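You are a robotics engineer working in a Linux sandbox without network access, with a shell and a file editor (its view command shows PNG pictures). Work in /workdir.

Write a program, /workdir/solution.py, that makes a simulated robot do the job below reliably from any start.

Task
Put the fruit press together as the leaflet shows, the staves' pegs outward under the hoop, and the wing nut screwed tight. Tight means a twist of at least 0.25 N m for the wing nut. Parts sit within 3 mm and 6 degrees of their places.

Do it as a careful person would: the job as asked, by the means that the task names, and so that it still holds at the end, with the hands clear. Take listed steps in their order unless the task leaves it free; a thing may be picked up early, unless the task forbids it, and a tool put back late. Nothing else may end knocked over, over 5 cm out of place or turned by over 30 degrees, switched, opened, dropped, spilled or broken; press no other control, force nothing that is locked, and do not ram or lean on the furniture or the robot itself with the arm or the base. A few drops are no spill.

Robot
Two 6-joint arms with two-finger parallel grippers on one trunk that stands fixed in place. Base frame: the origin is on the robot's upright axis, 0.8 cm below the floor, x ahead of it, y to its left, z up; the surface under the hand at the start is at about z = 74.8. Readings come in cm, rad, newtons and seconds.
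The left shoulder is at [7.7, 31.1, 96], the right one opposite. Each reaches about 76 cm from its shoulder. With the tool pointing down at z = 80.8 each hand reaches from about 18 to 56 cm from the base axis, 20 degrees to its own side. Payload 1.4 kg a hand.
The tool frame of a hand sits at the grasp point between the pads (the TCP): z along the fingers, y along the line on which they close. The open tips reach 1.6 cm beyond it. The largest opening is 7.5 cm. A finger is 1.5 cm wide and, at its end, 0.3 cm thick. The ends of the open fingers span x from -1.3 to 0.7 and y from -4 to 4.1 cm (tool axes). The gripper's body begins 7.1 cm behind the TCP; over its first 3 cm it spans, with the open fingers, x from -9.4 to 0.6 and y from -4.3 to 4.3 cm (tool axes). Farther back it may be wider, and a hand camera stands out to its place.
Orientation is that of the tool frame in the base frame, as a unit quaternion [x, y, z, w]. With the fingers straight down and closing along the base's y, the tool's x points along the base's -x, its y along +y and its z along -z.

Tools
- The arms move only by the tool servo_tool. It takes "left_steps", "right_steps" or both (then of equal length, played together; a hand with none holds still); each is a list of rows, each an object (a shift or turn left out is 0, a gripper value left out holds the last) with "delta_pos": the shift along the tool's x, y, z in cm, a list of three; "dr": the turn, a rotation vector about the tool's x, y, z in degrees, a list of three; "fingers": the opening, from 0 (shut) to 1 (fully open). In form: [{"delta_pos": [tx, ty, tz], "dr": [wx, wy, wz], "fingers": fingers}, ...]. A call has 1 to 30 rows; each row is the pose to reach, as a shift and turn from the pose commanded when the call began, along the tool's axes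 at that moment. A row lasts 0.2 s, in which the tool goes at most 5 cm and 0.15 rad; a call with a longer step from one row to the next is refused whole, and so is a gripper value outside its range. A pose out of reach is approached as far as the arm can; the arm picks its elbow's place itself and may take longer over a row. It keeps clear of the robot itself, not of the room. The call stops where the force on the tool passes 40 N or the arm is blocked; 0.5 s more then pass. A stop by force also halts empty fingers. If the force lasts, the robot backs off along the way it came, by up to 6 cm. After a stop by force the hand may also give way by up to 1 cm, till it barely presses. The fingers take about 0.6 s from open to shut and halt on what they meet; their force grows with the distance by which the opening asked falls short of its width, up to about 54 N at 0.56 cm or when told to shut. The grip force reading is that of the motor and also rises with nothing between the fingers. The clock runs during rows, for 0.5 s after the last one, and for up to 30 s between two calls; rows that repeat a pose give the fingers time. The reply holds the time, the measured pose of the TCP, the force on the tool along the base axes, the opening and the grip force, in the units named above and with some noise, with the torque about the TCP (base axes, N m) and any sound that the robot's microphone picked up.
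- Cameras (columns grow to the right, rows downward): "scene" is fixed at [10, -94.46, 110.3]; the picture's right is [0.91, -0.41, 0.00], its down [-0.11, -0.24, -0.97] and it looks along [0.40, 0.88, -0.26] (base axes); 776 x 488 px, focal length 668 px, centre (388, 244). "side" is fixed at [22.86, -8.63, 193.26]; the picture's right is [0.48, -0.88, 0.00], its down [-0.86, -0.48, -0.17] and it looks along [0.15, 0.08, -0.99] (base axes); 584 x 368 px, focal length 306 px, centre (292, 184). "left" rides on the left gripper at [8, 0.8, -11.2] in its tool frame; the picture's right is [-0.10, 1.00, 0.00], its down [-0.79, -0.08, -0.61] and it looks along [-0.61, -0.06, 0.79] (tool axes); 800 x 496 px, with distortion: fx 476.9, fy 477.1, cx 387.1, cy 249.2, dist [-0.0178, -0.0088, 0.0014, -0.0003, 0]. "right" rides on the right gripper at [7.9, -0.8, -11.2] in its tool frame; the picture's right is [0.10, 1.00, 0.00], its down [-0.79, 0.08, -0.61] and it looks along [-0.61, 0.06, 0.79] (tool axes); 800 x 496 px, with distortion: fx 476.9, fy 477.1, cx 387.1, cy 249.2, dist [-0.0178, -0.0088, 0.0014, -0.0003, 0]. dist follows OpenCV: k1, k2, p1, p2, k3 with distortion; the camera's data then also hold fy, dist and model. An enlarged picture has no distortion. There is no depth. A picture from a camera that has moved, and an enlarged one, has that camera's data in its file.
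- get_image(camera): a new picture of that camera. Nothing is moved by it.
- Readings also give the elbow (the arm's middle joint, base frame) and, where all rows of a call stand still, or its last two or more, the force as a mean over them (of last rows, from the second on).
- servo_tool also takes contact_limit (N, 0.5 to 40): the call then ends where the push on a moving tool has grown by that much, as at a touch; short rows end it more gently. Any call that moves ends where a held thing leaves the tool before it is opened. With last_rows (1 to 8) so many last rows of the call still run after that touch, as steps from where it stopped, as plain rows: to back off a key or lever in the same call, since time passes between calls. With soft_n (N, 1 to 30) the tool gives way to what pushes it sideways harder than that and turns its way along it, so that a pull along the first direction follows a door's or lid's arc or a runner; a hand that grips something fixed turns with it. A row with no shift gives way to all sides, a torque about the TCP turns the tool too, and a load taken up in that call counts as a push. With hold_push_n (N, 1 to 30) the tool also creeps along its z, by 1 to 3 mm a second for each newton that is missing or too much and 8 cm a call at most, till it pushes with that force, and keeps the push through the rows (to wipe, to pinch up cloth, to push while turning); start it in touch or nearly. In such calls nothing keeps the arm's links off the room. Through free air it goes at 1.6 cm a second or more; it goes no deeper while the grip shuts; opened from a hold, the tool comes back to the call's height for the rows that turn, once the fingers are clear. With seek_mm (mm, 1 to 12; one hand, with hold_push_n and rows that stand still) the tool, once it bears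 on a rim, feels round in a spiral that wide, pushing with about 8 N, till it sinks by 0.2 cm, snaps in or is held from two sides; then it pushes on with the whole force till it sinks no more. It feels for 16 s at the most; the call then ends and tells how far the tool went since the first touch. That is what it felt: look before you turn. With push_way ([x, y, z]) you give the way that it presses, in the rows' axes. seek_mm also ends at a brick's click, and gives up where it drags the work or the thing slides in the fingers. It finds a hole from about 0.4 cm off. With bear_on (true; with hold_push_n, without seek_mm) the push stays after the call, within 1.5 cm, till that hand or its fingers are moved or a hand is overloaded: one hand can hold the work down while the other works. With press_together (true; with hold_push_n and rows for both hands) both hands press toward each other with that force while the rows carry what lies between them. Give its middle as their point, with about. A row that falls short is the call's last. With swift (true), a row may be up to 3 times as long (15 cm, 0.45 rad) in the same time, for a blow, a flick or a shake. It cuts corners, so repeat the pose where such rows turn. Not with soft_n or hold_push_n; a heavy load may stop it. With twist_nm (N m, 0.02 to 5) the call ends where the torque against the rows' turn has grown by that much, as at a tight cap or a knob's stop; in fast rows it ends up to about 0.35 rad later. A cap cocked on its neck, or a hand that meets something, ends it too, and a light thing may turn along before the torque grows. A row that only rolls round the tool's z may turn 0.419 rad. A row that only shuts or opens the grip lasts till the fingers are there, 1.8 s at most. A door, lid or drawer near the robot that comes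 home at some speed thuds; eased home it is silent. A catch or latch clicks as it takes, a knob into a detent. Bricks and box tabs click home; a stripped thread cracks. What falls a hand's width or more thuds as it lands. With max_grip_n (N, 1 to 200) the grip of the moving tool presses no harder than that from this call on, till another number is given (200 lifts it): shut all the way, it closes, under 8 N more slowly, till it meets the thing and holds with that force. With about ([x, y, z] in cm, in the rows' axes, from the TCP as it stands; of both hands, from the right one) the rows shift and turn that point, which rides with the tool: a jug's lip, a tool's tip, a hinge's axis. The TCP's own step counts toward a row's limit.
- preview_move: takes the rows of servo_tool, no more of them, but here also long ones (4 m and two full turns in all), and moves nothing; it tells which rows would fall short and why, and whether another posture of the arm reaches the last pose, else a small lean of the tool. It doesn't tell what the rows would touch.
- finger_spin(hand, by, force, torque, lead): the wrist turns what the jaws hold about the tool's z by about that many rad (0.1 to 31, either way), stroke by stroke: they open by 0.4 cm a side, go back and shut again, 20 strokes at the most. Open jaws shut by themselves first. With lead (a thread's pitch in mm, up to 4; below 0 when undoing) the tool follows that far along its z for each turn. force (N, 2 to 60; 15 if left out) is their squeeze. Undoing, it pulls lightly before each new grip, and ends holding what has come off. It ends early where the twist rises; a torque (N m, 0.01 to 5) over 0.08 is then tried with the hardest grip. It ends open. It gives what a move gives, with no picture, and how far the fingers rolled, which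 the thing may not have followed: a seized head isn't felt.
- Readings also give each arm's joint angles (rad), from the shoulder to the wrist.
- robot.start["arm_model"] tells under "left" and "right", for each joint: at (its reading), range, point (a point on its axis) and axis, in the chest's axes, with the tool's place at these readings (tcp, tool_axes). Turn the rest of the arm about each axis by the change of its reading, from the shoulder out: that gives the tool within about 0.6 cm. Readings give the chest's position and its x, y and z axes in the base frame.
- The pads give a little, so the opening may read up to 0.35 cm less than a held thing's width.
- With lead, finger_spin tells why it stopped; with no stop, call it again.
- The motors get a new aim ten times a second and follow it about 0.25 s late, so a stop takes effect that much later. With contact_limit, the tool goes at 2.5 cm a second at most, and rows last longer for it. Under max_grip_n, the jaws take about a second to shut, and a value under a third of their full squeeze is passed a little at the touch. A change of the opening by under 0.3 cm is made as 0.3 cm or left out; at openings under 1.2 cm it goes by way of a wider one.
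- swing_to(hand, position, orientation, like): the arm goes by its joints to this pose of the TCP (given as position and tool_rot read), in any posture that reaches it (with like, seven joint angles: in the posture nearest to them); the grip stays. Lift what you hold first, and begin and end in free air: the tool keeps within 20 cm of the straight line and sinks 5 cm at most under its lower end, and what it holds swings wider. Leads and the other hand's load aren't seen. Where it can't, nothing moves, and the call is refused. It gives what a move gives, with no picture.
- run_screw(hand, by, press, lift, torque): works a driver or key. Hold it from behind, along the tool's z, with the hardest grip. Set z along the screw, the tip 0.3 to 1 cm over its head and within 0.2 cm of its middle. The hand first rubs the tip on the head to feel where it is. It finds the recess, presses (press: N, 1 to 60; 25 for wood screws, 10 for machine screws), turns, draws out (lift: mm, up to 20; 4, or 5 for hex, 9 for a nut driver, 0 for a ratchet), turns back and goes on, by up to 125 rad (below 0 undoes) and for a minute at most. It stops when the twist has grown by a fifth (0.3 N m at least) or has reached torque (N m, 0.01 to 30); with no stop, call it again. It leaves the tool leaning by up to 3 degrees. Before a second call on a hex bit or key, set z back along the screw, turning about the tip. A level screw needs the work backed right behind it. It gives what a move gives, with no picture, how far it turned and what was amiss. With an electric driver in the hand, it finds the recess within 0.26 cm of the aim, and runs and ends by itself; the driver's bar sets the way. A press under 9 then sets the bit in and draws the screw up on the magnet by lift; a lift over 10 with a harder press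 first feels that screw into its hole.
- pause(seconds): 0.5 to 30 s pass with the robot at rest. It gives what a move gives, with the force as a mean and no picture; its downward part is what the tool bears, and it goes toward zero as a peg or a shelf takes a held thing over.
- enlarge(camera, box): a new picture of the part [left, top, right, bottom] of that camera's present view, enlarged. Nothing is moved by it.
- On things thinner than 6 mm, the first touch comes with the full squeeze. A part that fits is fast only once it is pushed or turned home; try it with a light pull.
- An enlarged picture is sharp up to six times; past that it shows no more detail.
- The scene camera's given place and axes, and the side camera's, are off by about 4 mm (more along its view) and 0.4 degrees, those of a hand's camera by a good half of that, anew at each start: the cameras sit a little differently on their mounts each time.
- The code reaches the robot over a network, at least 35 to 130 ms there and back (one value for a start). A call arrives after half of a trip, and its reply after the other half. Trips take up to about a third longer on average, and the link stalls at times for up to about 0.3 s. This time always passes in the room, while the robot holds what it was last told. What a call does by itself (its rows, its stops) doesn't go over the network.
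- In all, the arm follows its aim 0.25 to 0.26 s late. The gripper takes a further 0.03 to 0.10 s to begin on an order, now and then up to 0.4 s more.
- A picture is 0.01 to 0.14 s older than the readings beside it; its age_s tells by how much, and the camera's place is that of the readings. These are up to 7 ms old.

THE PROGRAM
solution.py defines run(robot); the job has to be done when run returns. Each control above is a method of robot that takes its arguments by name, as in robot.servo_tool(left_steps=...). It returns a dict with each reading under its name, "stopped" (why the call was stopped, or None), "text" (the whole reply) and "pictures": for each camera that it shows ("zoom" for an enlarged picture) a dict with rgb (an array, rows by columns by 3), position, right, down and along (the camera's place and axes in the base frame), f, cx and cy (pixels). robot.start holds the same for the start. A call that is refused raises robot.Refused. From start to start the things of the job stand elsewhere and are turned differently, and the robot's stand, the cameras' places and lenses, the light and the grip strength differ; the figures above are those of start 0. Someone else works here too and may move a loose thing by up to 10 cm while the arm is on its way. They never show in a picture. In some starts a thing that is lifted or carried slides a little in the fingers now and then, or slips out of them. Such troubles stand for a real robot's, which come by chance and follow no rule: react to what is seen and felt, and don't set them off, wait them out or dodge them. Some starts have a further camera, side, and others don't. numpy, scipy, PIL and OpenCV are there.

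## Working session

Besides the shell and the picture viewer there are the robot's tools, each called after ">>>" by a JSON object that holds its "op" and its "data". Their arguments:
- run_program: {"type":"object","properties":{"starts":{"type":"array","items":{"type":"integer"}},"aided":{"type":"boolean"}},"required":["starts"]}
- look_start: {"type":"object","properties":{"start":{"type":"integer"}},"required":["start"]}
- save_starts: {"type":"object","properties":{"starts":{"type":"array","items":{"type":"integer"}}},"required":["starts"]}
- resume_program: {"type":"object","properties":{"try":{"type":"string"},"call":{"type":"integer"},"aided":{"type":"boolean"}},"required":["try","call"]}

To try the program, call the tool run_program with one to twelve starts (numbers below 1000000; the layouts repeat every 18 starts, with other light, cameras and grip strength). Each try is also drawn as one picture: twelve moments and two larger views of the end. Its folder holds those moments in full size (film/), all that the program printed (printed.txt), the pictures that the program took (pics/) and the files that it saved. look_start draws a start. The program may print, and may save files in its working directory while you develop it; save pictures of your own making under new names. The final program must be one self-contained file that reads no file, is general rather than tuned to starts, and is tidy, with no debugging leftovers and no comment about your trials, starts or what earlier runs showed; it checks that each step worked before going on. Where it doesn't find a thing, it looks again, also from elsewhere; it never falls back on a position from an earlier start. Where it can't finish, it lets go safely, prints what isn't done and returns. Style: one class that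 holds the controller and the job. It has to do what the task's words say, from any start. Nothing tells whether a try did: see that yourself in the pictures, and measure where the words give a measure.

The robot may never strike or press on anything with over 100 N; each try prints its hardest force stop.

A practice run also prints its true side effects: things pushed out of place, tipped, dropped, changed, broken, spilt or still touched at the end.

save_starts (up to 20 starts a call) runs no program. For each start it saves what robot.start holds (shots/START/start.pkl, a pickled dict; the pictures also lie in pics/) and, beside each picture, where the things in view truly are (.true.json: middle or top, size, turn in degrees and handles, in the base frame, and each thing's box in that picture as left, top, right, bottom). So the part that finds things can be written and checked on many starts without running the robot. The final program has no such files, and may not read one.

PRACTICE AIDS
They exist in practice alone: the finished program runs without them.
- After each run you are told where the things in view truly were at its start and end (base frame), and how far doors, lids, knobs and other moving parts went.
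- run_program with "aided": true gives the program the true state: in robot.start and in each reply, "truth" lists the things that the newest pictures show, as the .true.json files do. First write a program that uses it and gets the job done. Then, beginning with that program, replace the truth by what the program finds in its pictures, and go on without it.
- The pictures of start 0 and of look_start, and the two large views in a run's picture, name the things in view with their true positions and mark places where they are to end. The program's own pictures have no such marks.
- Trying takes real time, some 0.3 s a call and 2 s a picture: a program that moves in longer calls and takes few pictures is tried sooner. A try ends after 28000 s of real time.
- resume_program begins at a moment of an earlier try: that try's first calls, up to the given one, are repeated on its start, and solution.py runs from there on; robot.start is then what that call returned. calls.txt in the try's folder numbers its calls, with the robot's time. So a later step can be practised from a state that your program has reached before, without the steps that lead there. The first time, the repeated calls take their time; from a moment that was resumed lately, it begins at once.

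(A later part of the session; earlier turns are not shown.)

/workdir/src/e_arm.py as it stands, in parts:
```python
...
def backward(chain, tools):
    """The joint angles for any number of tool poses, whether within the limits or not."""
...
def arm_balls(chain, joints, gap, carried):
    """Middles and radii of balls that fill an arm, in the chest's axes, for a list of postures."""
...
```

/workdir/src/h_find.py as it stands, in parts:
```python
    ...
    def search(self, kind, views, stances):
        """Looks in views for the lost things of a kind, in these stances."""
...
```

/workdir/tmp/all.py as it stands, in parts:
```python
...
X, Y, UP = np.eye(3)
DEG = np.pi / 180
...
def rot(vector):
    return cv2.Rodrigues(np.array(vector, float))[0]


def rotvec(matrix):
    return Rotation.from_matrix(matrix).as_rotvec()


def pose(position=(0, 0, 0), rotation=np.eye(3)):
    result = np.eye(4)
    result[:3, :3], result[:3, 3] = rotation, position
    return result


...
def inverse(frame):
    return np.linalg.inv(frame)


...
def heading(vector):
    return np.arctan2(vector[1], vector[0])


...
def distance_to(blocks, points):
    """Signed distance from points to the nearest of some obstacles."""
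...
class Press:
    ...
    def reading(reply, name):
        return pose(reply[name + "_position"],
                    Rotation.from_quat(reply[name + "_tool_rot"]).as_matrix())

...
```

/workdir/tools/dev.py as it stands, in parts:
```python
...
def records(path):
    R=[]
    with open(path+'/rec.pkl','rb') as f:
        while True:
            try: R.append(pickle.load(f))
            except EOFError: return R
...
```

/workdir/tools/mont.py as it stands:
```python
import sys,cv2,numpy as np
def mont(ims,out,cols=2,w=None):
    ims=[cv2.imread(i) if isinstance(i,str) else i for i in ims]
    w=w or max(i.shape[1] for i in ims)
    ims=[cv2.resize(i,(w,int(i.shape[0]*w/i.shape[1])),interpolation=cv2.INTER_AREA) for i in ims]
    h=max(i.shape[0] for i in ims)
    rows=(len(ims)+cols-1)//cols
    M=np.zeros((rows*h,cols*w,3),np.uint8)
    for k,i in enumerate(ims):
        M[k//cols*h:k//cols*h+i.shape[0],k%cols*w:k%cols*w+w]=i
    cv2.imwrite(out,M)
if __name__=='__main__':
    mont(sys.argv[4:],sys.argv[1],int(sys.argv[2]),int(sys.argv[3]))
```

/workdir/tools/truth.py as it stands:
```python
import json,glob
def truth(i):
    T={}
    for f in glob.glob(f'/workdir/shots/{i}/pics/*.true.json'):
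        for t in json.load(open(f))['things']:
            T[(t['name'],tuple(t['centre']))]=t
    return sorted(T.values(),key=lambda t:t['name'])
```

```bash
cd /workdir && cat tools/dev.py tools/devfun.py tools/ed.py; cat py; ls runs runs/011_start10 runs/011_start10/st; grep -v "follow\|route\|guess\|settle" runs/011_start10/log.txt | head -120
```

```text
import sys,os,pickle,json,time,glob
sys.path.insert(0,'/workdir/tools')
exec(compile(''.join(open(f).read() for f in sorted(glob.glob('/workdir/src/*.py'))),'/workdir/tmp/all.py','exec'))
open('/workdir/tmp/all.py','w').write(''.join(open(f).read() for f in sorted(glob.glob('/workdir/src/*.py'))))
from mont import mont
from truth import truth
np.set_printoptions(precision=3,suppress=True,linewidth=200)
exec(open('/workdir/tools/devfun.py').read())
def records(path):
    R=[]
    with open(path+'/rec.pkl','rb') as f:
        while True:
            try: R.append(pickle.load(f))
            except EOFError: return R
def decoded(r): return {**r,'pictures':{c:{**p,'rgb':cv2.imdecode(p['rgb'],1)} for c,p in r['pictures'].items()}}
class Loose:
    """replays a record picture by picture"""
    Refused=KeyError
    def __init__(s,path): s.R=records(path); s.start=decoded(s.R[0][2]); s.n=0
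    def __getattr__(s,name):
        def f(**k):
            j=next(i for i in range(s.n+1,len(s.R)) if s.R[i][0] in('get_image','enlarge'))
            if name in('get_image','enlarge'):
                j=next(i for i in range(j,len(s.R)) if s.R[i][1].get('camera')==k['camera']); s.R.insert(s.n+1,s.R.pop(j)) if s.R[j-1][0]=='enlarge' else None
                s.n=next(i for i in range(s.n+1,len(s.R)) if s.R[i][0] in('get_image','enlarge')); return decoded(s.R[s.n][2])
            return next(s.R[i][2] for i in range(j,-1,-1) if 'left_position' in s.R[i][2])
        return f
Press.debug=lambda s,v:None; Press.trace=lambda s,*a:None; Press.keep=lambda s,*a:None
Press.note=lambda s,*a,level=1:print(*a) if level<=VERB[0] else None
VERB=[1]
def surveyed(path):
    P=Press(Loose(path)); out=[]
    def keep(n,v): out.append(v); raise StopIteration
    P.keep=keep; P.route=lambda arm,goal:goal[None]
    try: P.survey()
    except StopIteration: pass
    return P,out[0]
def refit(P,views,kind,make,par,rounds=6,sig=.3):
    """fits shape parameters; make(**par) gives a shape"""
    names=list(par); p0=dict(par)
    for it in range(rounds):
        s=kind.shape=make(**par); D=[]
        for n in names:
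            e=make(**{**par,n:par[n]+1e-4}).ends; D.append((e[s.edge,0]+s.along[:,None]*(e[s.edge,1]-e[s.edge,0])-s.points)/1e-4)
        D=np.array(D); H=np.eye(len(names))/sig**2; g=np.array([p0[n]-par[n] for n in names])/sig**2; sup=[]
        for v,others,things in views:
            d=render(v,others,blank(v))
            for t in things:
                e=visible_edges(v,d,t)
                if len(e.points)<30: continue
                W=np.diag([.1]*3+[.004]*3)**2; f=fit_edges(v,t.pose,e,W); sup.append(f.support)
                blur=max(1.2,6*(1-1.3*it/rounds))*v.f/apart(v.pose,t.pose)[0]/13
                pl,wo=find_steps(v,e,project(v,apply(t.pose,e.points))[0],int(3*blur)+2); b=wo*np.exp(-.5*((pl-(f.slopes@f.step)[:,None]*(it>rounds/2))/blur)**2)
                m=pl[np.arange(len(b)),b.argmax(1)]; w=b.max(1)/(b.max(1)+.25)/blur**2/3
                J=np.c_[f.slopes,np.einsum('pnj,nj->np',D[:,e.index],f.slopes[:,:3]@t.pose[:3,:3])]
                A=J.T*w@J; c=J.T*w@m; K=A[6:,:6]@inverse(A[:6,:6]+inverse(W)); H+=A[6:,6:]-K@A[:6,6:]; g+=c[6:]-K@c[:6]
        for n,x in zip(names,np.linalg.solve(H,g)): par[n]+=float(x)
        print(np.mean(sup).round(2),end=' ')
    print(kind.name,{n:round(x,2) for n,x in par.items()})
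def traces(path):
    R=[]
    with open(path+'/trace.pkl','rb') as f:
        while True:
            try: R.append(pickle.load(f))
            except EOFError: return R
def start_of(path): return pickle.load(open(path+'/rec.pkl','rb'))[2]
KIND={'press pan':PAN,'oak stave':STAVE,'steel hoop':HOOP,'half plate':PLATE,'beech block':BLOCK,'drilled block':DRILLED,'iron disc':DISC}
def true_pose(t):
    P=pose(t['centre'])@turn(t['yaw']*DEG); k=KIND[t['name']]
    return P@pose((0,1.3,-7.5) if k is PAN else (0,.45,0) if k is STAVE else PLATE_MIDDLE-(0,2.6,1.8) if k is PLATE else (0,0,0))
def start(i): return pickle.load(open(f'/workdir/shots/{i}/start.pkl','rb'))
def overlay(P,view,scale=1,things=None):
    im=cv2.cvtColor(view.image,cv2.COLOR_RGB2BGR)
    im=cv2.resize(im,None,fx=scale,fy=scale,interpolation=cv2.INTER_CUBIC)
    B=things or P.scenery(view.camera.parent)+P.arms; d=render(view,B,blank(view))
    for b in B:
        e=visible_edges(view,d,b); f=getattr(b,'fit',None); px=project(view,apply(b.pose,e.points))[0]
        c=(255,255,0) if f and f.support>FOUND else (255,0,255) if f else (0,200,255)
        for p in px: cv2.circle(im,tuple(np.rint(((p+.5)*scale-.5)*16).astype(int)),10,c,-1,cv2.LINE_AA,4)
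        if f and len(px): cv2.putText(im,'%d/%d'%(f.support*100,f.weight*100),tuple((px.mean(0)*scale).astype(int)),0,.45,(255,255,255),1,cv2.LINE_AA)
    return im

def compare(P,T):
    """found things against the truth"""
    z=[t for t in T if t['name']=='press pan'][0]; G=true_pose(z)@inverse(P.pan.pose); out=[]
    for t in T:
        c=[b for b in P.things if b.kind is KIND[t['name']] and not b.lost]
        if not c: out.append(t['name']+' MISSING'); continue
        b=min(c,key=lambda b:apart(G@b.pose,true_pose(t))[0]); d,a=apart(G@b.pose@b.kind.twins,true_pose(t))
        out.append('%s %.1f/%d'%(b.kind.name[:2],d[0],a.min()/DEG)+('!!!' if d[0]>1 or a.min()>.3 else ''))
    return ' '.join(out)+' lost:'+str([b.kind.name for b in P.things if b.lost])
"""tiny edit helper: sub(file, old, new), between(file, start, end, new)"""
import glob
def _f(f): return glob.glob(f'/workdir/src/{f}*.py')[0] if len(f)<3 else f
def sub(f,old,new,n=1):
    f=_f(f); s=open(f).read(); assert s.count(old)>=1 and (n==0 or s.count(old)==n),(f,s.count(old),old); open(f,'w').write(s.replace(old,new))
def between(f,a,b,new):
    f=_f(f); s=open(f).read(); assert s.count(a)==1,(f,s.count(a),a); i=s.index(a); j=s.index(b,i+1) if b else len(s); open(f,'w').write(s[:i]+new+s[j:])
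#!/bin/bash
export PYTHONPATH=$PYTHONPATH:/workdir/tools OMP_NUM_THREADS=1 OPENBLAS_NUM_THREADS=1
rm -f /workdir/tmp/a.jpg
exec python3 "$@"
runs:
002_start0
004_start0
004_start4
005_start10
005_start4
005_start9
006_start10
007_start10
008_start7
009_start9
010_start0
010_start10
011_start10
011_start6

runs/011_start10:
calls.txt
dbg
film
film.png
log.txt
pics
printed.txt
rec.pkl
solution.py
st
trace.pkl

runs/011_start10/st:
100.pkl
128.pkl
157.pkl
182.pkl
215.pkl
59.pkl
74.pkl
[0|0|0]   fingers left 0.81 [  7.85   0.66 -11.25]
[0|0|0]   fingers right 0.84 [  8.07  -0.88 -11.23]
[0|0|0]   turn pan [0.17 0.13 0.18 0.13 0.16 0.13 0.16 0.13 0.17 0.14 0.17 0.13 0.16 0.12 0.17 0.13]
[6|3|1]   fingers right 0.79 [  7.89  -0.61 -11.21]
[6|3|2]   turn pan [0.24 0.04 0.22 0.05 0.23 0.05 0.23 0.05 0.22 0.05 0.22 0.05 0.22 0.04 0.22 0.06]
[12|5|2]   fingers right 0.78 [  7.88  -0.61 -11.22]
[14|7|3]   fingers right 0.7 [  7.89  -0.58 -11.22]
[18|9|4]   fingers right 0.68 [  7.89  -0.57 -11.22]
[23|12|5]   fingers right 0.81 [  7.89  -0.56 -11.23]
[48|29|13]   fingers left 0.73 [  7.95   0.82 -11.31]
[51|31|14]   fingers left 0.76 [  7.94   0.81 -11.31]
[54|33|15]   fingers left 0.69 [  7.94   0.81 -11.31]
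[57|35|16]   fingers left 0.66 [  7.95   0.81 -11.31]
[64|38|17]   fingers left 0.64 [  7.95   0.82 -11.31]
[86|59|31]   turn stave [3.39 2.87]
[86|59|31]   turn stave [3.06 2.55]
[86|59|31]   turn stave [2.1  1.78]
[86|59|31]   turn stave [1.84 1.72]
[86|59|31]   turn stave [1.23 1.03]
[86|59|31]   turn stave [0.93 0.64]
[86|59|31]   turn stave [0.6  0.48]
[86|59|31]   turn stave [0.65 0.5 ]
[86|59|61] CHECKPOINT surveyed 59
[86|59|61] []
[86|59|61] plan half plate [ 32.8 -42.7   0.9] cost 9.1 [('right', [33.0, -43.0], 40, 1.4), ('right', [34.0, -6.0], 40, 1.4)] 2
[110|61|62]   watch half plate [[0.73, 0.52]]
[117|65|62]   gripped 1.31 1.4 57.1
[118|67|63]   watch half plate [[0.78, 0.65]]
[118|67|63] in hand change [0.09 0.02 0.09 0.26 0.37 0.14]
[125|70|64]   watch half plate [[0.84, 0.64]]
[127|74|67]   watch half plate [[0.86, 0.53], [0.86, 0.44], [0.89, 0.2]]
[127|74|67] in hand change [ 0.06 -0.    0.1   0.    0.45 -0.02]
[127|74|67] CHECKPOINT hover half plate 74
[134|78|67] half plate hover [ 0.04 -0.04  1.83 -0.05 -0.08  0.01]
[137|79|67] half plate down  [-0.02  0.15 -0.11  0.03  0.15  0.03] [-0.4, -1.4, 6.4] 
[137|82|70]   watch half plate [[0.88, 0.64], [0.89, 0.25], [0.84, 0.12]]
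[137|82|70] half plate seen  [ 0.08 -0.02 -0.05 -0.35 -0.05  0.27]
[141|87|73]   watch half plate [[0.95, 0.52], [0.91, 0.29], [0.78, 0.14]]
[141|87|73] half plate left  [ 0.08 -0.04 -0.03 -0.04 -0.09  0.4 ]
[141|87|73] plan half plate [ 33.1 -29.1   0.9] cost 6.2 [('right', [33.0, -29.0], 1, 1.4), ('right', [33.0, -2.0], 0, 1.4)] 2
[148|90|74]   watch half plate [[0.84, 0.61]]
[151|92|74]   gripped 1.31 1.4 57.2
[153|94|75]   watch half plate [[0.91, 0.59]]
[153|94|75] in hand change [ 0.03  0.01  0.01  0.11 -0.32  0.02]
[157|96|76]   watch half plate [[0.86, 0.48]]
[160|100|79]   watch half plate [[0.92, 0.41], [0.7, 0.29], [0.88, 0.39]]
[160|100|79] in hand change [ 0.03  0.01  0.01 -0.   -0.08  0.  ]
[160|100|79] CHECKPOINT hover half plate 100
[171|107|79] half plate hover [ 0.06 -0.01  1.69  0.04 -0.06 -0.25]
[174|108|79] half plate down  [-0.21  0.13  0.62  0.03  0.06  0.21] [-0.6, -1.1, 5.3] 
[174|111|82]   watch half plate [[0.84, 0.41], [0.55, 0.09], [0.86, 0.25]]
[174|111|82] half plate seen  [-0.03 -0.09  0.72  0.35 -0.14 -0.06]
[179|116|85]   watch half plate [[0.54, 0.27], [0.57, 0.23], [0.54, 0.3]]
[179|116|85] half plate left  [-0.03  0.1   0.65 -0.38 -0.28 -0.35]
[179|116|85] plan beech block [53.8 -5.9  2. ] cost 14.4 [('right', [54.0, -6.0], 9, 2.2), ('right', [33.0, -34.0], 10, 2.2), ('right', [33.0, -34.0], 40, 2.2), ('right', [32.0, -4.0], 40, 2.2)] 7
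[179|116|85] no direct plan
[179|116|85] plan beech block [53.8 -5.9  2. ] cost 12.8 [('right', [54.0, -6.0], 9, 2.2), ('right', [33.0, -30.0], 10, 2.2), ('right', [33.0, -30.0], 30, 2.2), ('right', [36.0, -4.0], 30, 2.2)] 7
[179|116|85] no direct plan
[179|116|85] plan drilled block [ 40.3 -18.5   1.8] cost 4.4 [('right', [40.0, -19.0], 0, 3.4), ('right', [34.0, -4.0], 0, 3.4)] 2
[185|118|86]   watch drilled block [[0.89, 0.54]]
[189|120|86]   gripped 3.36 3.4 56.6
[191|122|87]   watch drilled block [[0.86, 0.45]]
[191|122|87] in hand change [ 0.04 -0.01  0.19 -0.09 -0.01  0.01]
[194|124|88]   watch drilled block [[0.88, 0.43]]
[196|128|91]   watch drilled block [[0.88, 0.43], [0.85, 0.33], [0.87, 0.34]]
[196|128|91] in hand change [ 0.07 -0.    0.15 -0.28  0.1  -0.17]
[196|128|91] CHECKPOINT hover drilled block 128
[201|131|91] drilled block hover [-0.   -0.    7.03 -0.05  0.19 -0.05]
[205|132|91] drilled block down  [ 0.04 -0.2  -0.18 -0.26  0.18  0.1 ] [-1.0, 0.0, 1.7] 
[205|135|94]   watch drilled block [[0.89, 0.46], [0.77, 0.32], [0.84, 0.27]]
[205|135|94] drilled block seen  [-0.06 -0.09 -0.17 -0.19  0.33  0.08]
[210|140|97]   watch drilled block [[0.49, 0.55], [0.22, 0.38], [0.18, 0.36]]
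[210|140|97] drilled block left  [-0.06 -0.09 -0.17 -0.19  0.33  0.08]
[210|140|97] plan stave [20.9 29.7  5. ] cost 5.6 [('left', [21.0, 30.0], 0, 1.0), ('left', [29.0, -0.0], 0, 1.0)] 2
[216|143|98]   watch stave [[0.83, 0.75]]
[219|144|98] STOPPED None t: 219.0
left_position: [20.89, 29.37, 83.0]
left_tool_rot: [-0.415, 0.91, -0.001, -0.016]
left_contact_force: [1.5, -1.6, 2.5]
left_moment: [-0.12, 0.08, 0.03]
left_width: 3.36
left_grasp_force: 0.0
left_joint angles: [-0.161, -0.129, 0.0, 2.592, 0.709, 1.56, 0.696]
left_elbow: [4.6, 29.81, 122.2]
left hand out of reach, approached as far as the arm can: row 7 (row 7: the arm would meet the robot
[224|148|98]   gripped 0.9 1.0 56.9
[226|150|99]   watch stave [[0.8, 0.52]]
[226|150|99] in hand change [ 0.05 -0.02 -0.03  0.3   0.5   0.12]
[231|153|100]   watch stave [[0.77, 0.52]]
[233|157|103]   watch stave [[0.8, 0.52], [0.83, 0.46], [0.73, 0.46]]
[233|157|103] in hand change [ 0.02  0.    0.38  0.03 -0.44  0.03]
[233|157|103] CHECKPOINT hover stave 157
[237|159|103] stave hover [ 0.03 -0.06  1.77 -0.    0.04  0.11]
[239|160|103] stave down  [ 0.15 -0.01  1.33  0.06 -0.62  0.11] [2.2, -0.9, 12.8] 
[239|163|106]   watch stave [[0.86, 0.54], [0.8, 0.43], [0.7, 0.41]]
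[239|163|106] stave seen  [ 0.15 -0.01  1.39 -0.06 -0.67  0.43]
[243|168|109]   watch stave [[0.28, 0.74], [0.23, 0.48], [0.18, 0.46]]
[243|168|109] stave left  [ 0.15 -0.01  1.39 -0.06 -0.67  0.43]
[243|168|109] plan stave [23.4 25.1  5. ] cost 6.0 [('left', [23.0, 25.0], 0, 1.0), ('left', [28.0, -4.0], 0, 1.0)] 2
[247|170|110]   watch stave [[0.87, 0.71]]
[253|173|110]   gripped 0.9 1.0 56.8
[255|175|111]   watch stave [[0.83, 0.52]]
[255|175|111] in hand change [-0.09 -0.01  0.01  0.1  -0.11 -0.01]
[261|178|112]   watch stave [[0.65, 0.51]]
[264|182|115]   watch stave [[0.68, 0.31], [0.82, 0.53], [0.85, 0.51]]
[264|182|115] in hand change [-0.05 -0.01 -0.02  0.08 -0.13  0.15]
[264|182|115] CHECKPOINT hover stave 182
[275|189|115] stave hover [ 0.06  0.09  1.82  0.28 -0.02  0.15]
[278|190|115] stave down  [ 0.07 -0.08  0.03  0.08 -0.09 -0.  ] [-0.1, -0.3, 3.5] 
[278|193|118]   watch stave [[0.7, 0.27], [0.81, 0.39], [0.84, 0.4]]
[278|193|118] stave seen  [ 0.03  0.01  0.05  0.33 -0.14  0.12]
[282|198|121]   watch stave [[0.78, 0.45], [0.83, 0.5], [0.83, 0.44]]
[282|198|121] stave left  [ 0.04  0.04  0.03 -0.13 -0.55  0.05]
[282|198|121] plan stave [24.  37.6  5. ] cost 6.0 [('left', [24.0, 38.0], 10, 1.0), ('left', [30.0, -8.0], 10, 1.0)] 2
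[289|201|122]   watch stave [[0.76, 0.53]]
[297|206|122]   gripped 0.9 1.0 57.7
[299|208|123]   watch stave [[0.77, 0.49]]
[299|208|123] in hand change [-0.01 -0.01 -0.08  0.12  0.23 -0.11]
[305|211|124]   watch stave [[0.82, 0.54]]
[308|215|127]   watch stave [[0.77, 0.33], [0.85, 0.52], [0.86, 0.52]]
```

View /workdir/start0/pics/000_scene.png

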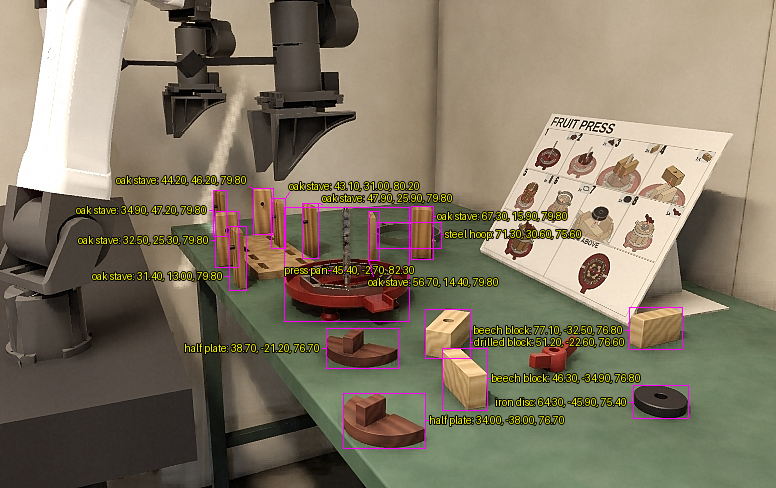

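```bash
cd /workdir && cat exp/e5.py | head -60; cat runs/009_start9/printed.txt | head -40; cd runs/011_start10; python3 ../../tools/mont.py ../../tmp/a.jpg 3 520 dbg/080.jpg dbg/081.jpg dbg/082.jpg dbg/083.jpg dbg/084.jpg dbg/085.jpg; ls /workdir/tmp /workdir/pics | head -60
```

```text
exec(open('/workdir/exp/e2.py').read().split('def run')[0])
def run(robot):
    e=Ex(robot); h='right'; a=e.arm[h]; log=[]
    def qm(): return a.ik(rd(e.r,h),rq(e.r,h))
    e.goq('left',np.array([-.5,-.3,1.95,1.3,1.57,0]))
    log.append(robot.enlarge(camera='scene',box=[503,240,632,321]))
    log.append(robot.enlarge(camera='scene',box=[375,345,504,426]))
    log.append(robot.enlarge(camera='scene',box=[540,135,669,216]))
    # the nut from close by
    for j6 in(-1.6,0,1.6):
        R=rot([0,0,j6])@DOWN
        e.go(h,pose(R,np.array([41.5,-39.5,88])+R[:,0]*3),hold=3); log.append(robot.get_image(camera=h))
    e.go(h,pose(DOWN,[36,-30,98]))
    e.go(h,pose(rot([0,-.55,0])@DOWN,[55,-12,100]),hold=3); log.append(robot.get_image(camera=h))
    log.append(robot.enlarge(camera=h,box=[250,0,600,217]))
    pickle.dump((robot.start,log),open('log.pkl','wb'))
    band=np.array([8,22,13,20,9,14])*1e-3
    for P in([38,-25,88],[50,-30,86]):
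        T=pose(rot([0,0,1.])@DOWN,P); qt=a.ik(T,e.qc[h]); Tu=T.copy(); Tu[2,3]+=1.2; qu=a.ik(Tu,qt)
        d=np.where(qt-qu>-1e-3,1,-1); qb=qt-d*np.maximum(np.abs(qt-qu),band*.8)
        print('dirs',(qt-qu)*1000)
        bias=np.zeros(6); e.goq(h,qu)
        for k in range(7):
            T0=a.fk(e.qc[h]); qs=[qb-d*band+bias]*4+[qb+(qt-qb)*s+d*band+bias for s in(.33,.67,1,1,1,1,1)]
            e.r=robot.servo_tool(right_steps=[row(T0,a.fk(q)) for q in qs]); e.qc[h]=qs[-1]
            err=qm()-qt; print(k,'dq',(err*1000).round(1),'dp',(rd(e.r,h)[:3,3]-P).round(2),e.r['right_mean force'])
            if k<3: bias-=err
        e.r=robot.pause(seconds=2); print('  pause',(rd(e.r,h)[:3,3]-P).round(2))
        for k in range(1,7):
            Td=T.copy(); Td[2,3]-=.25*k
            e.goq(h,a.ik(Td,qt)+d*band+bias,hold=1); print('  down',(rd(e.r,h)[:3,3]-Td[:3,3]).round(2),e.r['right_contact_force'])
    T=a.fk(e.qc[h]); print(e.r['right_position'],T[:3,3],e.r['t'])
    e.r=robot.swing_to(hand=h,position=T[:3,3].tolist(),orientation=Rot.from_matrix(T[:3,:3]).as_quat().tolist(),like=e.r['right_joint angles']); print(e.r['right_position'],e.r['t'],e.r['stopped'])
    T[2,3]+=3; q=a.ik(T,qt)
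    e.r=robot.swing_to(hand=h,position=T[:3,3].tolist(),orientation=Rot.from_matrix(T[:3,:3]).as_quat().tolist(),like=e.r['right_joint angles']); print(e.r['right_position'],e.r['t'],(qm()-q)*1000)
    e.qc[h]=q
    for s in(1,-1,1,-1):
        e.goq(h,q+s*np.array([1,-1,1,-1,1,1])*.06,hold=6); print((qm()-e.qc[h])*1000)
    print(robot.preview_move(right_steps=[{'delta_pos':[0,0,-5]},{'delta_pos':[0,0,-40]}]))
dirs [ -0.     14.415  29.987 -44.401  -0.      0.   ]
0 dq [ -2.7  -2.2   7.2 -10.4   4.8  -1.6] dp [ 0.07 -0.16 -0.1 ] [0.18, -0.75, 2.17]
1 dq [  3.    4.5 -12.6  11.1  -3.4   1.4] dp [0.07 0.18 0.15] [0.5, -0.64, 2.34]
2 dq [-0.6 -2.8  6.8 -9.8 -1.5 -2.1] dp [ 0.04  0.01 -0.09] [0.62, -0.78, 2.06]
3 dq [ 2.8  1.8 -4.8  7.8 -2.9  2.2] dp [-0.08  0.13  0.06] [0.62, -0.55, 2.42]
4 dq [-0.7  1.5  0.4  1.  -3.4  0.4] dp [-0.06  0.02 -0.06] [0.46, -0.33, 2.65]
5 dq [ 1.4  0.1 -2.5  2.8 -1.9  4.3] dp [-0.02  0.09  0.05] [0.39, -0.79, 2.04]
6 dq [ 3.2 -0.  -0.2  0.7 -1.9  4.3] dp [-0.05  0.14  0.  ] [0.31, -0.94, 2.58]
  pause [-0.05  0.14  0.  ]
  down [0.02 0.16 0.05] [1.6, -0.5, 2.1]
  down [0.   0.13 0.06] [-0.3, -1.6, 2.6]
  down [0.05 0.15 0.09] [0.1, -1.1, 2.7]
  down [-0.04  0.14  0.11] [0.8, -1.0, 1.4]
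  down [-0.01  0.13  0.05] [1.2, -0.5, 2.6]
  down [-0.05  0.12  0.05] [0.2, -1.1, 2.1]
dirs [ -0.      7.496  34.61  -42.105  -0.      0.   ]
0 dq [ 2.9 -1.3 -1.4 -6.3  0.4  5.8] dp [0.18 0.15 0.07] [0.22, -0.44, 1.61]
1 dq [-0.9 -0.8 -0.   4.4  1.6 -6.9] dp [-0.07 -0.09  0.05] [-1.15, -0.76, 1.54]
2 dq [-0.8  0.   3.2 -5.1 -0.8  0.3] dp [ 0.03 -0.02 -0.09] [0.05, -0.57, 1.73]
3 dq [ -3.9   6.8 -17.3   8.7  -0.8  -2.8] dp [ 0.21 -0.15  0.12] [0.37, -0.83, 2.52]
4 dq [ 0.2  5.4 -7.5  0.3 -0.8 -1.4] dp [ 0.15  0.03 -0.06] [-0.13, -0.45, 1.8]
5 dq [-1.   3.5 -5.3  2.6 -1.8  4.6] dp [ 0.03  0.   -0.03] [1.3, -0.42, 2.12]
6 dq [ -0.2   4.9 -16.9   8.4  -1.6   1. ] dp [0.21 0.04 0.19] [0.62, -0.56, 1.76]
  pause [0.21 0.04 0.19]
  down [0.19 0.11 0.26] [0.8, 0.0, 1.3]
  down [0.24 0.12 0.34] [1.5, -0.3, 2.2]
  down [0.14 0.1  0.28] [0.6, -0.6, 2.4]
  down [0.02 0.09 0.2 ] [0.1, -0.5, 2.4]
  down [0.16 0.12 0.31] [1.0, -0.5, 1.9]
  down [0.11 0.09 0.27] [0.6, -1.1, 2.9]
[50.11, -29.91, 84.77] [ 49.651 -29.819  83.246] 80.6
[50.13, -29.9, 84.75] 81.4 None
[49.7, -29.89, 85.56] 82.3 [ -4.601  -1.573  28.191 -32.692  -9.378 -11.452]
[ -1.622  34.636 -11.77   14.975 -16.466 -18.36 ]
[ -7.265 -24.099  20.039 -16.091   9.631   8.691]
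[  1.66   37.024 -21.318  19.73  -15.29  -15.14 ]
[ -3.852 -29.043  21.527 -14.58   12.99   12.247]
{'stopped': None, 'text': 'right hand would fall short: row 2 (row 2: joint 4 at its end (1 is at the shoulder); short by 34.1 cm and 0.0 rad; no clear posture reaches the last pose from here)', 'right hand would fall short': 'row 2 (row 2: joint 4 at its end (1 is at the shoulder); short by 34.1 cm and 0.0 rad; no clear posture reaches the last pose from here)', 'truth': [{'name': 'press pan', 'centre': [47.6, -7.5, 82.2], 'size': [19.2, 21.8, 15.0], 'yaw': -82.0, 'tilt': 0, 'foot_top_z': [74.7, 89.7]}, {'name': 'oak stave', 'centre': [27.6, 2.1, 79.7], 'size': [3.8, 1.9, 10.0], 'yaw': 81.0, 'tilt': 0, 'foot_top_z': [74.7, 84.7]}, {'name': 'oak stave', 'centre': [56.0, 7.6, 79.7], 'size': [3.8, 1.9, 10.0], 'yaw': -1.0, 'tilt': 0, 'foot_top_z': [74.7, 84.7]}, {'name': 'oak stave', 'centre': [57.5, 18.6, 79.7], 'size': [3.8, 1.9, 10.0], 'yaw': 90.0, 'tilt': 0, 'foot_top_z': [74.7, 84.7]}, {'name': 'oak stave', 'centre': [47.9, 15.2, 79.7], 'size': [3.8, 1.9, 10.0], 'yaw': 88.0, 'tilt': 0, 'foot_top_z': [74.7, 84.7]}, {'name': 'oak stave', 'centre': [40.2, 43.4, 79.7], 'size': [3.8, 1.9, 10.0], 'yaw': -146.0, 'tilt': 0, 'foot_top_z': [74.7, 84.7]}, {'name': 'oak stave', 'centre': [25.0, 36.6, 79.7], 'size': [3.8, 1.9, 10.0], 'yaw': -161.0, 'tilt': 0, 'foot_top_z': [74.7, 84.7]}, {'name': 'oak stave', 'centre': [26.7, 8.5, 79.7], 'size': [3.8, 1.9, 10.0], 'yaw': 37.0, 'tilt': 0, 'foot_top_z': [74.7, 84.7]}, {'name': 'oak stave', 'centre': [41.0, 37.8, 79.7], 'size': [3.8, 1.9, 10.0], 'yaw': -36.0, 'tilt': 0, 'foot_top_z': [74.7, 84.7]}, {'name': 'steel hoop', 'centre': [54.0, 33.9, 75.5], 'size': [19.2, 14.0, 1.6], 'yaw': 101.0, 'tilt': 0, 'foot_top_z': [74.7, 76.3]}, {'name':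 'half plate', 'centre': [31.4, -28.4, 76.5], 'size': [9.8, 4.6, 3.6], 'yaw': 107.0, 'tilt': 0, 'foot_top_z': [74.7, 78.3]}, {'name': 'beech block', 'centre': [40.1, -30.7, 76.7], 'size': [2.2, 7.0, 4.0], 'yaw': 170.0, 'tilt': 0, 'foot_top_z': [74.7, 78.7]}, {'name': 'half plate', 'centre': [43.3, -50.5, 76.5], 'size': [9.8, 4.6, 3.6], 'yaw': -45.0, 'tilt': 0, 'foot_top_z': [74.7, 78.3]}, {'name': 'beech block', 'centre': [29.1, -10.6, 76.7], 'size': [2.2, 7.0, 4.0], 'yaw': -161.0, 'tilt': 0, 'foot_top_z': [74.7, 78.7]}, {'name': 'drilled block', 'centre': [51.4, -24.3, 76.5], 'size': [8.0, 3.4, 3.6], 'yaw': 180.0, 'tilt': 0, 'foot_top_z': [74.7, 78.3]}, {'name': 'iron disc', 'centre': [56.9, -33.3, 75.3], 'size': [5.4, 5.4, 1.2], 'yaw': 15.0, 'tilt': 0, 'foot_top_z': [74.7, 75.9]}], 'pictures': {}}
/workdir/pics:

/workdir/tmp:
a.jpg
all.py
b.jpg
c.jpg
e.py
m.jpg
rect.py
resume.txt
t.py
t2.py
tones.pkl
tri.py
```

View /workdir/tmp/a.jpg

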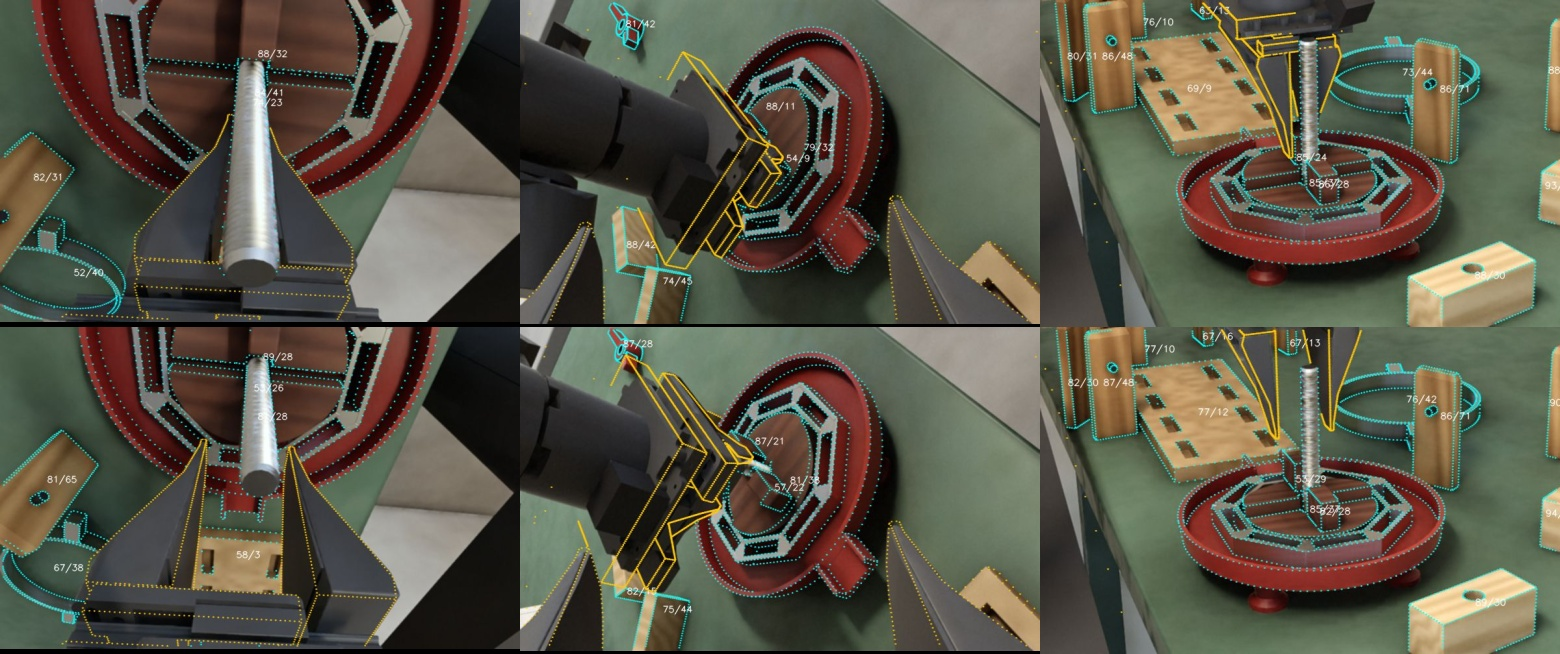

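```bash
cd /workdir && cat exp/e4.py | head -50; cut -c1-200 runs/008_start7/printed.txt | head -40; cat tools/truth.py | head -30; ls runs/009_start9/pics
```

```text
exec(open('/workdir/exp/e2.py').read().split('def run')[0])
def run(robot):
    e=Ex(robot); log=[]
    def pic(h):
        log.append((h,e.r,robot.get_image(camera=h)))
    for h,y in(('right',-22),('left',25)):
        e.go(h,pose(DOWN,[34,y,97]))
        for f in(1,.75,.5,.3,.14,0):
            e.goq(h,e.qc[h],f=f,hold=5); pic(h)
    h='right'
    for f,j6 in((1,-1.9),(1,-.8),(.3,.3),(.3,1.2),(.5,2.0)):
        q=e.qc[h].copy(); q[5]=j6; e.goq(h,q,f=f,hold=4)
        p=(rd(e.r,h)@[-2,0,-7,1])[:3]
        log.append(('scene',e.r,zoom(robot,'scene',p,22)))
    pickle.dump((robot.start,log),open('log.pkl','wb'))
import json,glob
def truth(i):
    T={}
    for f in glob.glob(f'/workdir/shots/{i}/pics/*.true.json'):
        for t in json.load(open(f))['things']:
            T[(t['name'],tuple(t['centre']))]=t
    return sorted(T.values(),key=lambda t:t['name'])
000_left.json
000_left.png
000_right.json
000_right.png
000_scene.json
000_scene.png
000_side.json
000_side.png
002_zoom.json
002_zoom.png
003_zoom.json
003_zoom.png
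004_zoom.json
004_zoom.png
007_right.json
007_right.png
009_right.json
009_right.png
012_right.json
012_right.png
016_right.json
016_right.png
017_zoom.json
017_zoom.png
```

```bash
cd /workdir && cat exp/e3.py | head -60; cut -c1-200 runs/007_start10/printed.txt | head -60; python3 tools/mont.py tmp/a.jpg 1 1400 runs/009_start9/pics/017_zoom.png
```

```text
def run(robot):
    h='right'; r=robot.start
    def show(r,tag):
        print(tag,r['stopped'],r[h+'_position'],r[h+'_contact_force'],r[h+'_width'],r[h+'_grasp_force'])
        g=robot.get_image(camera='scene'); print([t for t in g['truth'] if t['name']=='press pan'])
    show(r,'start')
    R=rd(r,h)[:3,:3]
    for way,n in(([1,0,0],16),([1,0,0],26),([0,0,1],20)):
        r=robot.servo_tool(right_steps=[{}]*15,hold_push_n=n,push_way=(R.T@way).tolist()); show(r,str(way))
start None [24.03, -2.57, 78.06] [-1.2, 0.8, 5.7] 0.54 57.2
[{'name': 'press pan', 'centre': [34.2, -2.6, 81.0], 'size': [19.2, 21.8, 15.0], 'yaw': -177.0, 'tilt': 0, 'foot_top_z': [73.5, 88.5]}]
[1, 0, 0] None [24.53, -2.92, 77.95] [-15.7, -2.9, 5.3] 0.67 57.3
[{'name': 'press pan', 'centre': [34.2, -2.6, 81.0], 'size': [19.2, 21.8, 15.0], 'yaw': -177.0, 'tilt': 0, 'foot_top_z': [73.5, 88.5]}]
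[1, 0, 0] None [27.64, -3.31, 77.97] [-19.3, -2.0, 4.5] 0.7 56.5
[{'name': 'press pan', 'centre': [36.9, -2.9, 81.0], 'size': [19.2, 21.8, 15.0], 'yaw': -177.0, 'tilt': 0, 'foot_top_z': [73.5, 88.5]}]
[0, 0, 1] None [31.44, -3.24, 81.57] [-6.5, 0.2, -9.5] 0.51 57.0
[{'name': 'press pan', 'centre': [41.4, -2.9, 82.0], 'size': [19.2, 21.8, 15.0], 'yaw': -177.0, 'tilt': 11, 'foot_top_z': [72.8, 91.3]}]
```

View /workdir/runs/009_start9/pics/004_zoom.png

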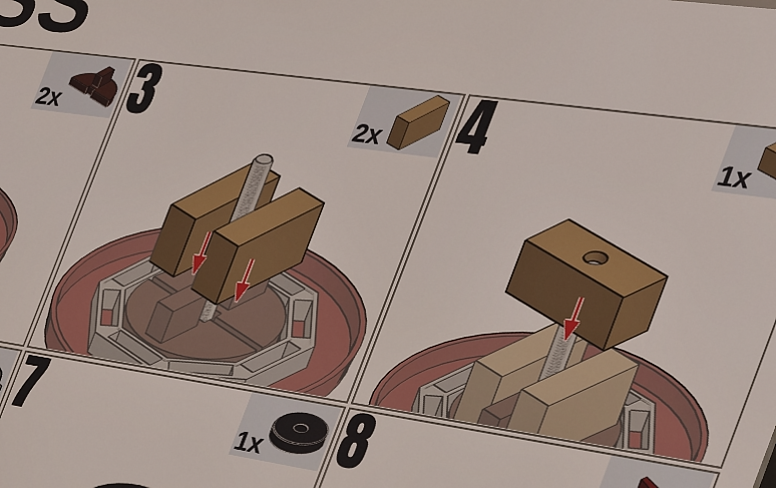

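```bash
cd /workdir && cat > tmp/t.py <<'E'
from dev import *
for p in ('runs/011_start10','runs/011_start6'):
  for i,(n,k,r) in enumerate(records(p)):
    if isinstance(r,str): print(i,n,r); continue
    if 'out of reach' in r['text'] or n=='swing_to': print(i,n,[l for l in r['text'].splitlines() if 'reach' in l or 'angles' in l or l.startswith('t:')])
E
./py tmp/t.py; grep -n -A22 "STOPPED" runs/011_start10/log.txt | grep "follow\|settle\|route" | cut -c1-170; grep -A1 "233|157\|237|159\|239|160" runs/011_start10/log.txt | grep "follow\|settle"; cat runs/011_start10/calls.txt | sed -n 143,156p | cut -c1-150
```

```text
144 servo_tool ['t: 219.0', 'left_joint angles: [-0.161, -0.129, 0.0, 2.592, 0.709, 1.56, 0.696]', "left hand out of reach, approached as far as the arm can: row 7 (row 7: the arm would meet the robot's body; short by 0.4 cm and 0.0 rad)", 'right_joint angles: [-0.168, -0.246, 0.0, 1.878, 1.442, 0.969, -0.93]']
151 swing_to ['t: 227.3', 'left_joint angles: [-0.154, -0.241, 0.0, 2.506, 0.89, 1.576, 0.709]', 'right_joint angles: [-0.168, -0.246, 0.0, 1.88, 1.442, 0.969, -0.93]']
182 servo_tool ['t: 273.4', 'left_joint angles: [0.719, 0.077, 0.0, 2.438, 0.745, 1.676, -1.023]', "left hand out of reach, approached as far as the arm can: row 5 (row 5: the arm would meet the robot's body; short by 0.7 cm and 0.0 rad)", 'right_joint angles: [-0.651, 0.342, 0.0, 2.328, 1.449, 0.487, 0.291]']
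189 swing_to ['t: 281.7', 'left_joint angles: [0.712, -0.021, 0.0, 2.381, 0.892, 1.691, -1.028]', 'right_joint angles: [-0.651, 0.342, 0.0, 2.328, 1.449, 0.487, 0.291]']
325-[219|144|98]    follow left [-4. -2. -6. 23. -3. -7.] [ -9.  23.  15. -19.  16. -12.] [-0.29 -0.03  0.22]
326-[219|144|98]    settle [-0.3  -0.03  0.21] 0.9
327-[220|145|98]    follow left [ -1.  26.  14. -19.  13.  -6.] [  9.  23.  15. -19.  16.  14.] [-0.49  0.18 -0.66]
328-[220|145|98]    settle [-0.51  0.18 -0.66] 1.5
329-[222|146|98]    follow left [ -1.  12.  11. -13.  10.  -2.] [  9. -21. -15.  20. -12.  15.] [-0.31  0.14 -0.41]
330-[222|146|98]    settle [-0.32  0.14 -0.41] 0.8
331-[223|147|98]    follow left [  2.  13.   9. -14.  11.   5.] [  9. -23. -17.  22. -14.  16.] [-0.21  0.1  -0.4 ]
333-[226|149|98]    follow left [ -1.  -6.  20. -20.  -0.  -2.] [  9. -25. -19.  24. -16.  15.] [-0.16 -0.02 -0.37]
336-[227|151|99]    route 0 0.0 2.03 [2.  2.4]
337-[231|152|99]    follow left [ 1. -1.  2.  5.  1.  6.] [  9.  21. -19. -17. -16.  13.] [-0.13  0.09 -0.02]
[233|157|103]    settle [-0.16 -0.26  0.14] 0.7
[235|158|103]    follow left [ 1.  1. -3.  7. -1.  2.] [ -9.  22. -10.  24.  14.  15.] [-0.08  0.01  0.03]
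[237|159|103]    follow left [ 1. -2.  4. -2.  1.  3.] [ -9.  -2.  13. -17.  14. -12.] [-0.06  0.01 -0.03]
[237|159|103]    settle [-0.06  0.02 -0.03] 0.1
[239|160|103]    follow left [ -2. -23. -31.  53. -11.  -0.] [ -2.  22.  12. -17.   2.  -6.] [-0.08 -0.08  1.63]
143 216.9 s get_image
144 219.0 s servo_tool
145 220.5 s servo_tool
146 222.1 s servo_tool
147 223.5 s servo_tool
148 224.8 s servo_tool
149 226.4 s servo_tool
150 226.5 s get_image
151 227.3 s swing_to
152 231.0 s servo_tool
153 231.0 s get_image
154 233.3 s servo_tool
155 233.4 s get_image
156 233.6 s enlarge
```

```bash
cd /workdir && cat > exp/x3.py <<'E'
import re
def experiment(P):
    out=[]
    for arm in P.arms:
        now=P.reading(P.reply,arm.name)
        for y in (8,18,30,44,54):
            for z in (78,83,88):
                res=[]
                for roll in (-1.5,0,1.5):
                    def T(x,zz):
                        p=np.array([x,-arm.side*y,zz]); h=heading(np.array([22,-arm.side*y,0])-(6,-arm.side*30,0))
                        return pose(p,rot(UP*(roll+h))@rot(Y*np.pi))
                    Ts=[T(32,92),T(32,z)]+[T(x,z) for x in np.arange(27,13.4,-.5)]
                    rows=[{"delta_pos": s[:3, 3].tolist(), "dr": (rotvec(s[:3, :3]) / DEG).tolist()} for s in inverse(now)@np.array(Ts)]
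                    t=P.robot.preview_move(**{arm.name+'_steps':rows})['text']
                    m=re.search(r'\(row (\d+): ([^;]*);',t)
                    if m:
                        k=int(m[1])-1; q=backward(arm.chain,inverse(P.chest)@Ts[k]); mid,rad=arm_balls(arm.chain,q[None],7.5,None)
                        d=(distance_to(P.trunk.kind.blocks,mid[0])-rad); out.append((arm.name,Ts[k],m[2]))
                        res.append('%.1f %s d=%.1f'%(Ts[k][0,3],m[2][-12:] if 'meet' in m[2] else m[2][:8],d[:-40].min()))
                    else: res.append('ok')
                if arm.name=='left': print(y,z,res)
    pickle.dump(out,open('probe.pkl','wb'))
E
./build exp/x3.py
```

```text
1673 lines
```

>>> {"op": "run_program", "data": {"starts": [10]}}

```text
start 10: the program ran to its end; ended at 5 s after 90 calls; force stops 0; side effects: none; picture: runs/012_start10/film.png
truly, at the start (base frame, cm): press pan middle [34.2, -2.6, 81.0], turned -177.0 degrees; oak stave middle [28.2, 44.9, 78.5], turned 176.0 degrees; oak stave middle [45.2, 44.3, 78.5], turned 104.0 degrees; oak stave middle [47.4, 5.9, 78.5], turned -52.0 degrees; oak stave middle [24.1, 24.8, 78.5], turned 8.0 degrees; oak stave middle [37.5, 49.9, 78.5], turned 98.0 degrees; oak stave middle [60.2, 7.3, 78.5], turned -53.0 degrees; oak stave middle [25.1, 37.5, 78.5], turned 72.0 degrees; oak stave middle [21.2, 30.1, 78.5], turned -128.0 degrees; steel hoop middle [50.9, 22.8, 74.3], turned -102.0 degrees; half plate middle [33.8, -28.8, 75.3], turned -33.0 degrees; beech block middle [54.9, -15.3, 75.5], turned -20.0 degrees; half plate middle [33.5, -42.5, 75.3], turned -40.0 degrees; beech block middle [54.5, -5.8, 75.5], turned -53.0 degrees; drilled block middle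 [41.0, -18.5, 75.3], turned 19.0 degrees; iron disc middle [52.6, -30.8, 74.1], turned -91.0 degrees
truly, at the end (base frame, cm): press pan middle [34.2, -2.6, 81.0], turned -177.0 degrees; oak stave middle [28.2, 44.9, 78.5], turned 176.0 degrees; oak stave middle [45.2, 44.3, 78.5], turned 104.0 degrees; oak stave middle [47.4, 5.9, 78.5], turned -52.0 degrees; oak stave middle [24.1, 24.8, 78.5], turned 8.0 degrees; oak stave middle [37.5, 49.9, 78.5], turned 98.0 degrees; oak stave middle [60.2, 7.3, 78.5], turned -53.0 degrees; oak stave middle [25.1, 37.5, 78.5], turned 72.0 degrees; oak stave middle [21.2, 30.1, 78.5], turned -128.0 degrees; steel hoop middle [50.9, 22.8, 74.3], turned -102.0 degrees; half plate middle [33.8, -28.8, 75.3], turned -33.0 degrees; beech block middle [54.9, -15.3, 75.5], turned -20.0 degrees; half plate middle [33.5, -42.5, 75.3], turned -40.0 degrees; beech block middle [54.5, -5.8, 75.5], turned -53.0 degrees; drilled block middle [41.0, -18.5, 75.3], turned 19.0 degrees; iron disc middle [52.6, -30.8, 74.1], turned -91.0 degrees
8 78 ["27.0 robot's body d=-0.8", "21.5 robot's body d=-0.6", "19.5 robot's body d=-1.1"]
8 83 ["22.5 robot's body d=-0.5", "20.5 robot's body d=-0.7", "19.0 robot's body d=-0.9"]
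8 88 ['ok', 'ok', 'ok']
18 78 ["26.0 robot's body d=-0.9", "20.0 robot's body d=-1.0", "21.0 robot's body d=-0.8"]
18 83 ["22.5 robot's body d=-0.6", "19.5 robot's body d=-0.7", "20.0 robot's body d=-0.8"]
18 88 ['ok', "16.0 robot's body d=0.9", 'ok']
30 78 ["22.0 robot's body d=-1.1", "19.5 robot's body d=1.5", "22.0 robot's body d=-1.1"]
30 83 ["21.0 robot's body d=-0.7", "22.5 robot's body d=4.7", "21.0 robot's body d=-0.7"]
30 88 ["18.5 robot's body d=0.9", "21.5 robot's body d=3.9", "18.5 robot's body d=0.9"]
44 78 ["20.5 robot's body d=-1.0", "16.0 robot's body d=1.0", "23.0 robot's body d=-1.7"]
44 83 ["20.0 robot's body d=-0.7", "14.0 robot's body d=-1.0", "21.5 robot's body d=-1.0"]
44 88 ['ok', 'ok', 'ok']
54 78 ['ok', 'ok', 'ok']
54 83 ['ok', 'ok', 'ok']
54 88 ['ok', 'ok', 'ok']
[0|90|0] END real 13 cpu 1
```

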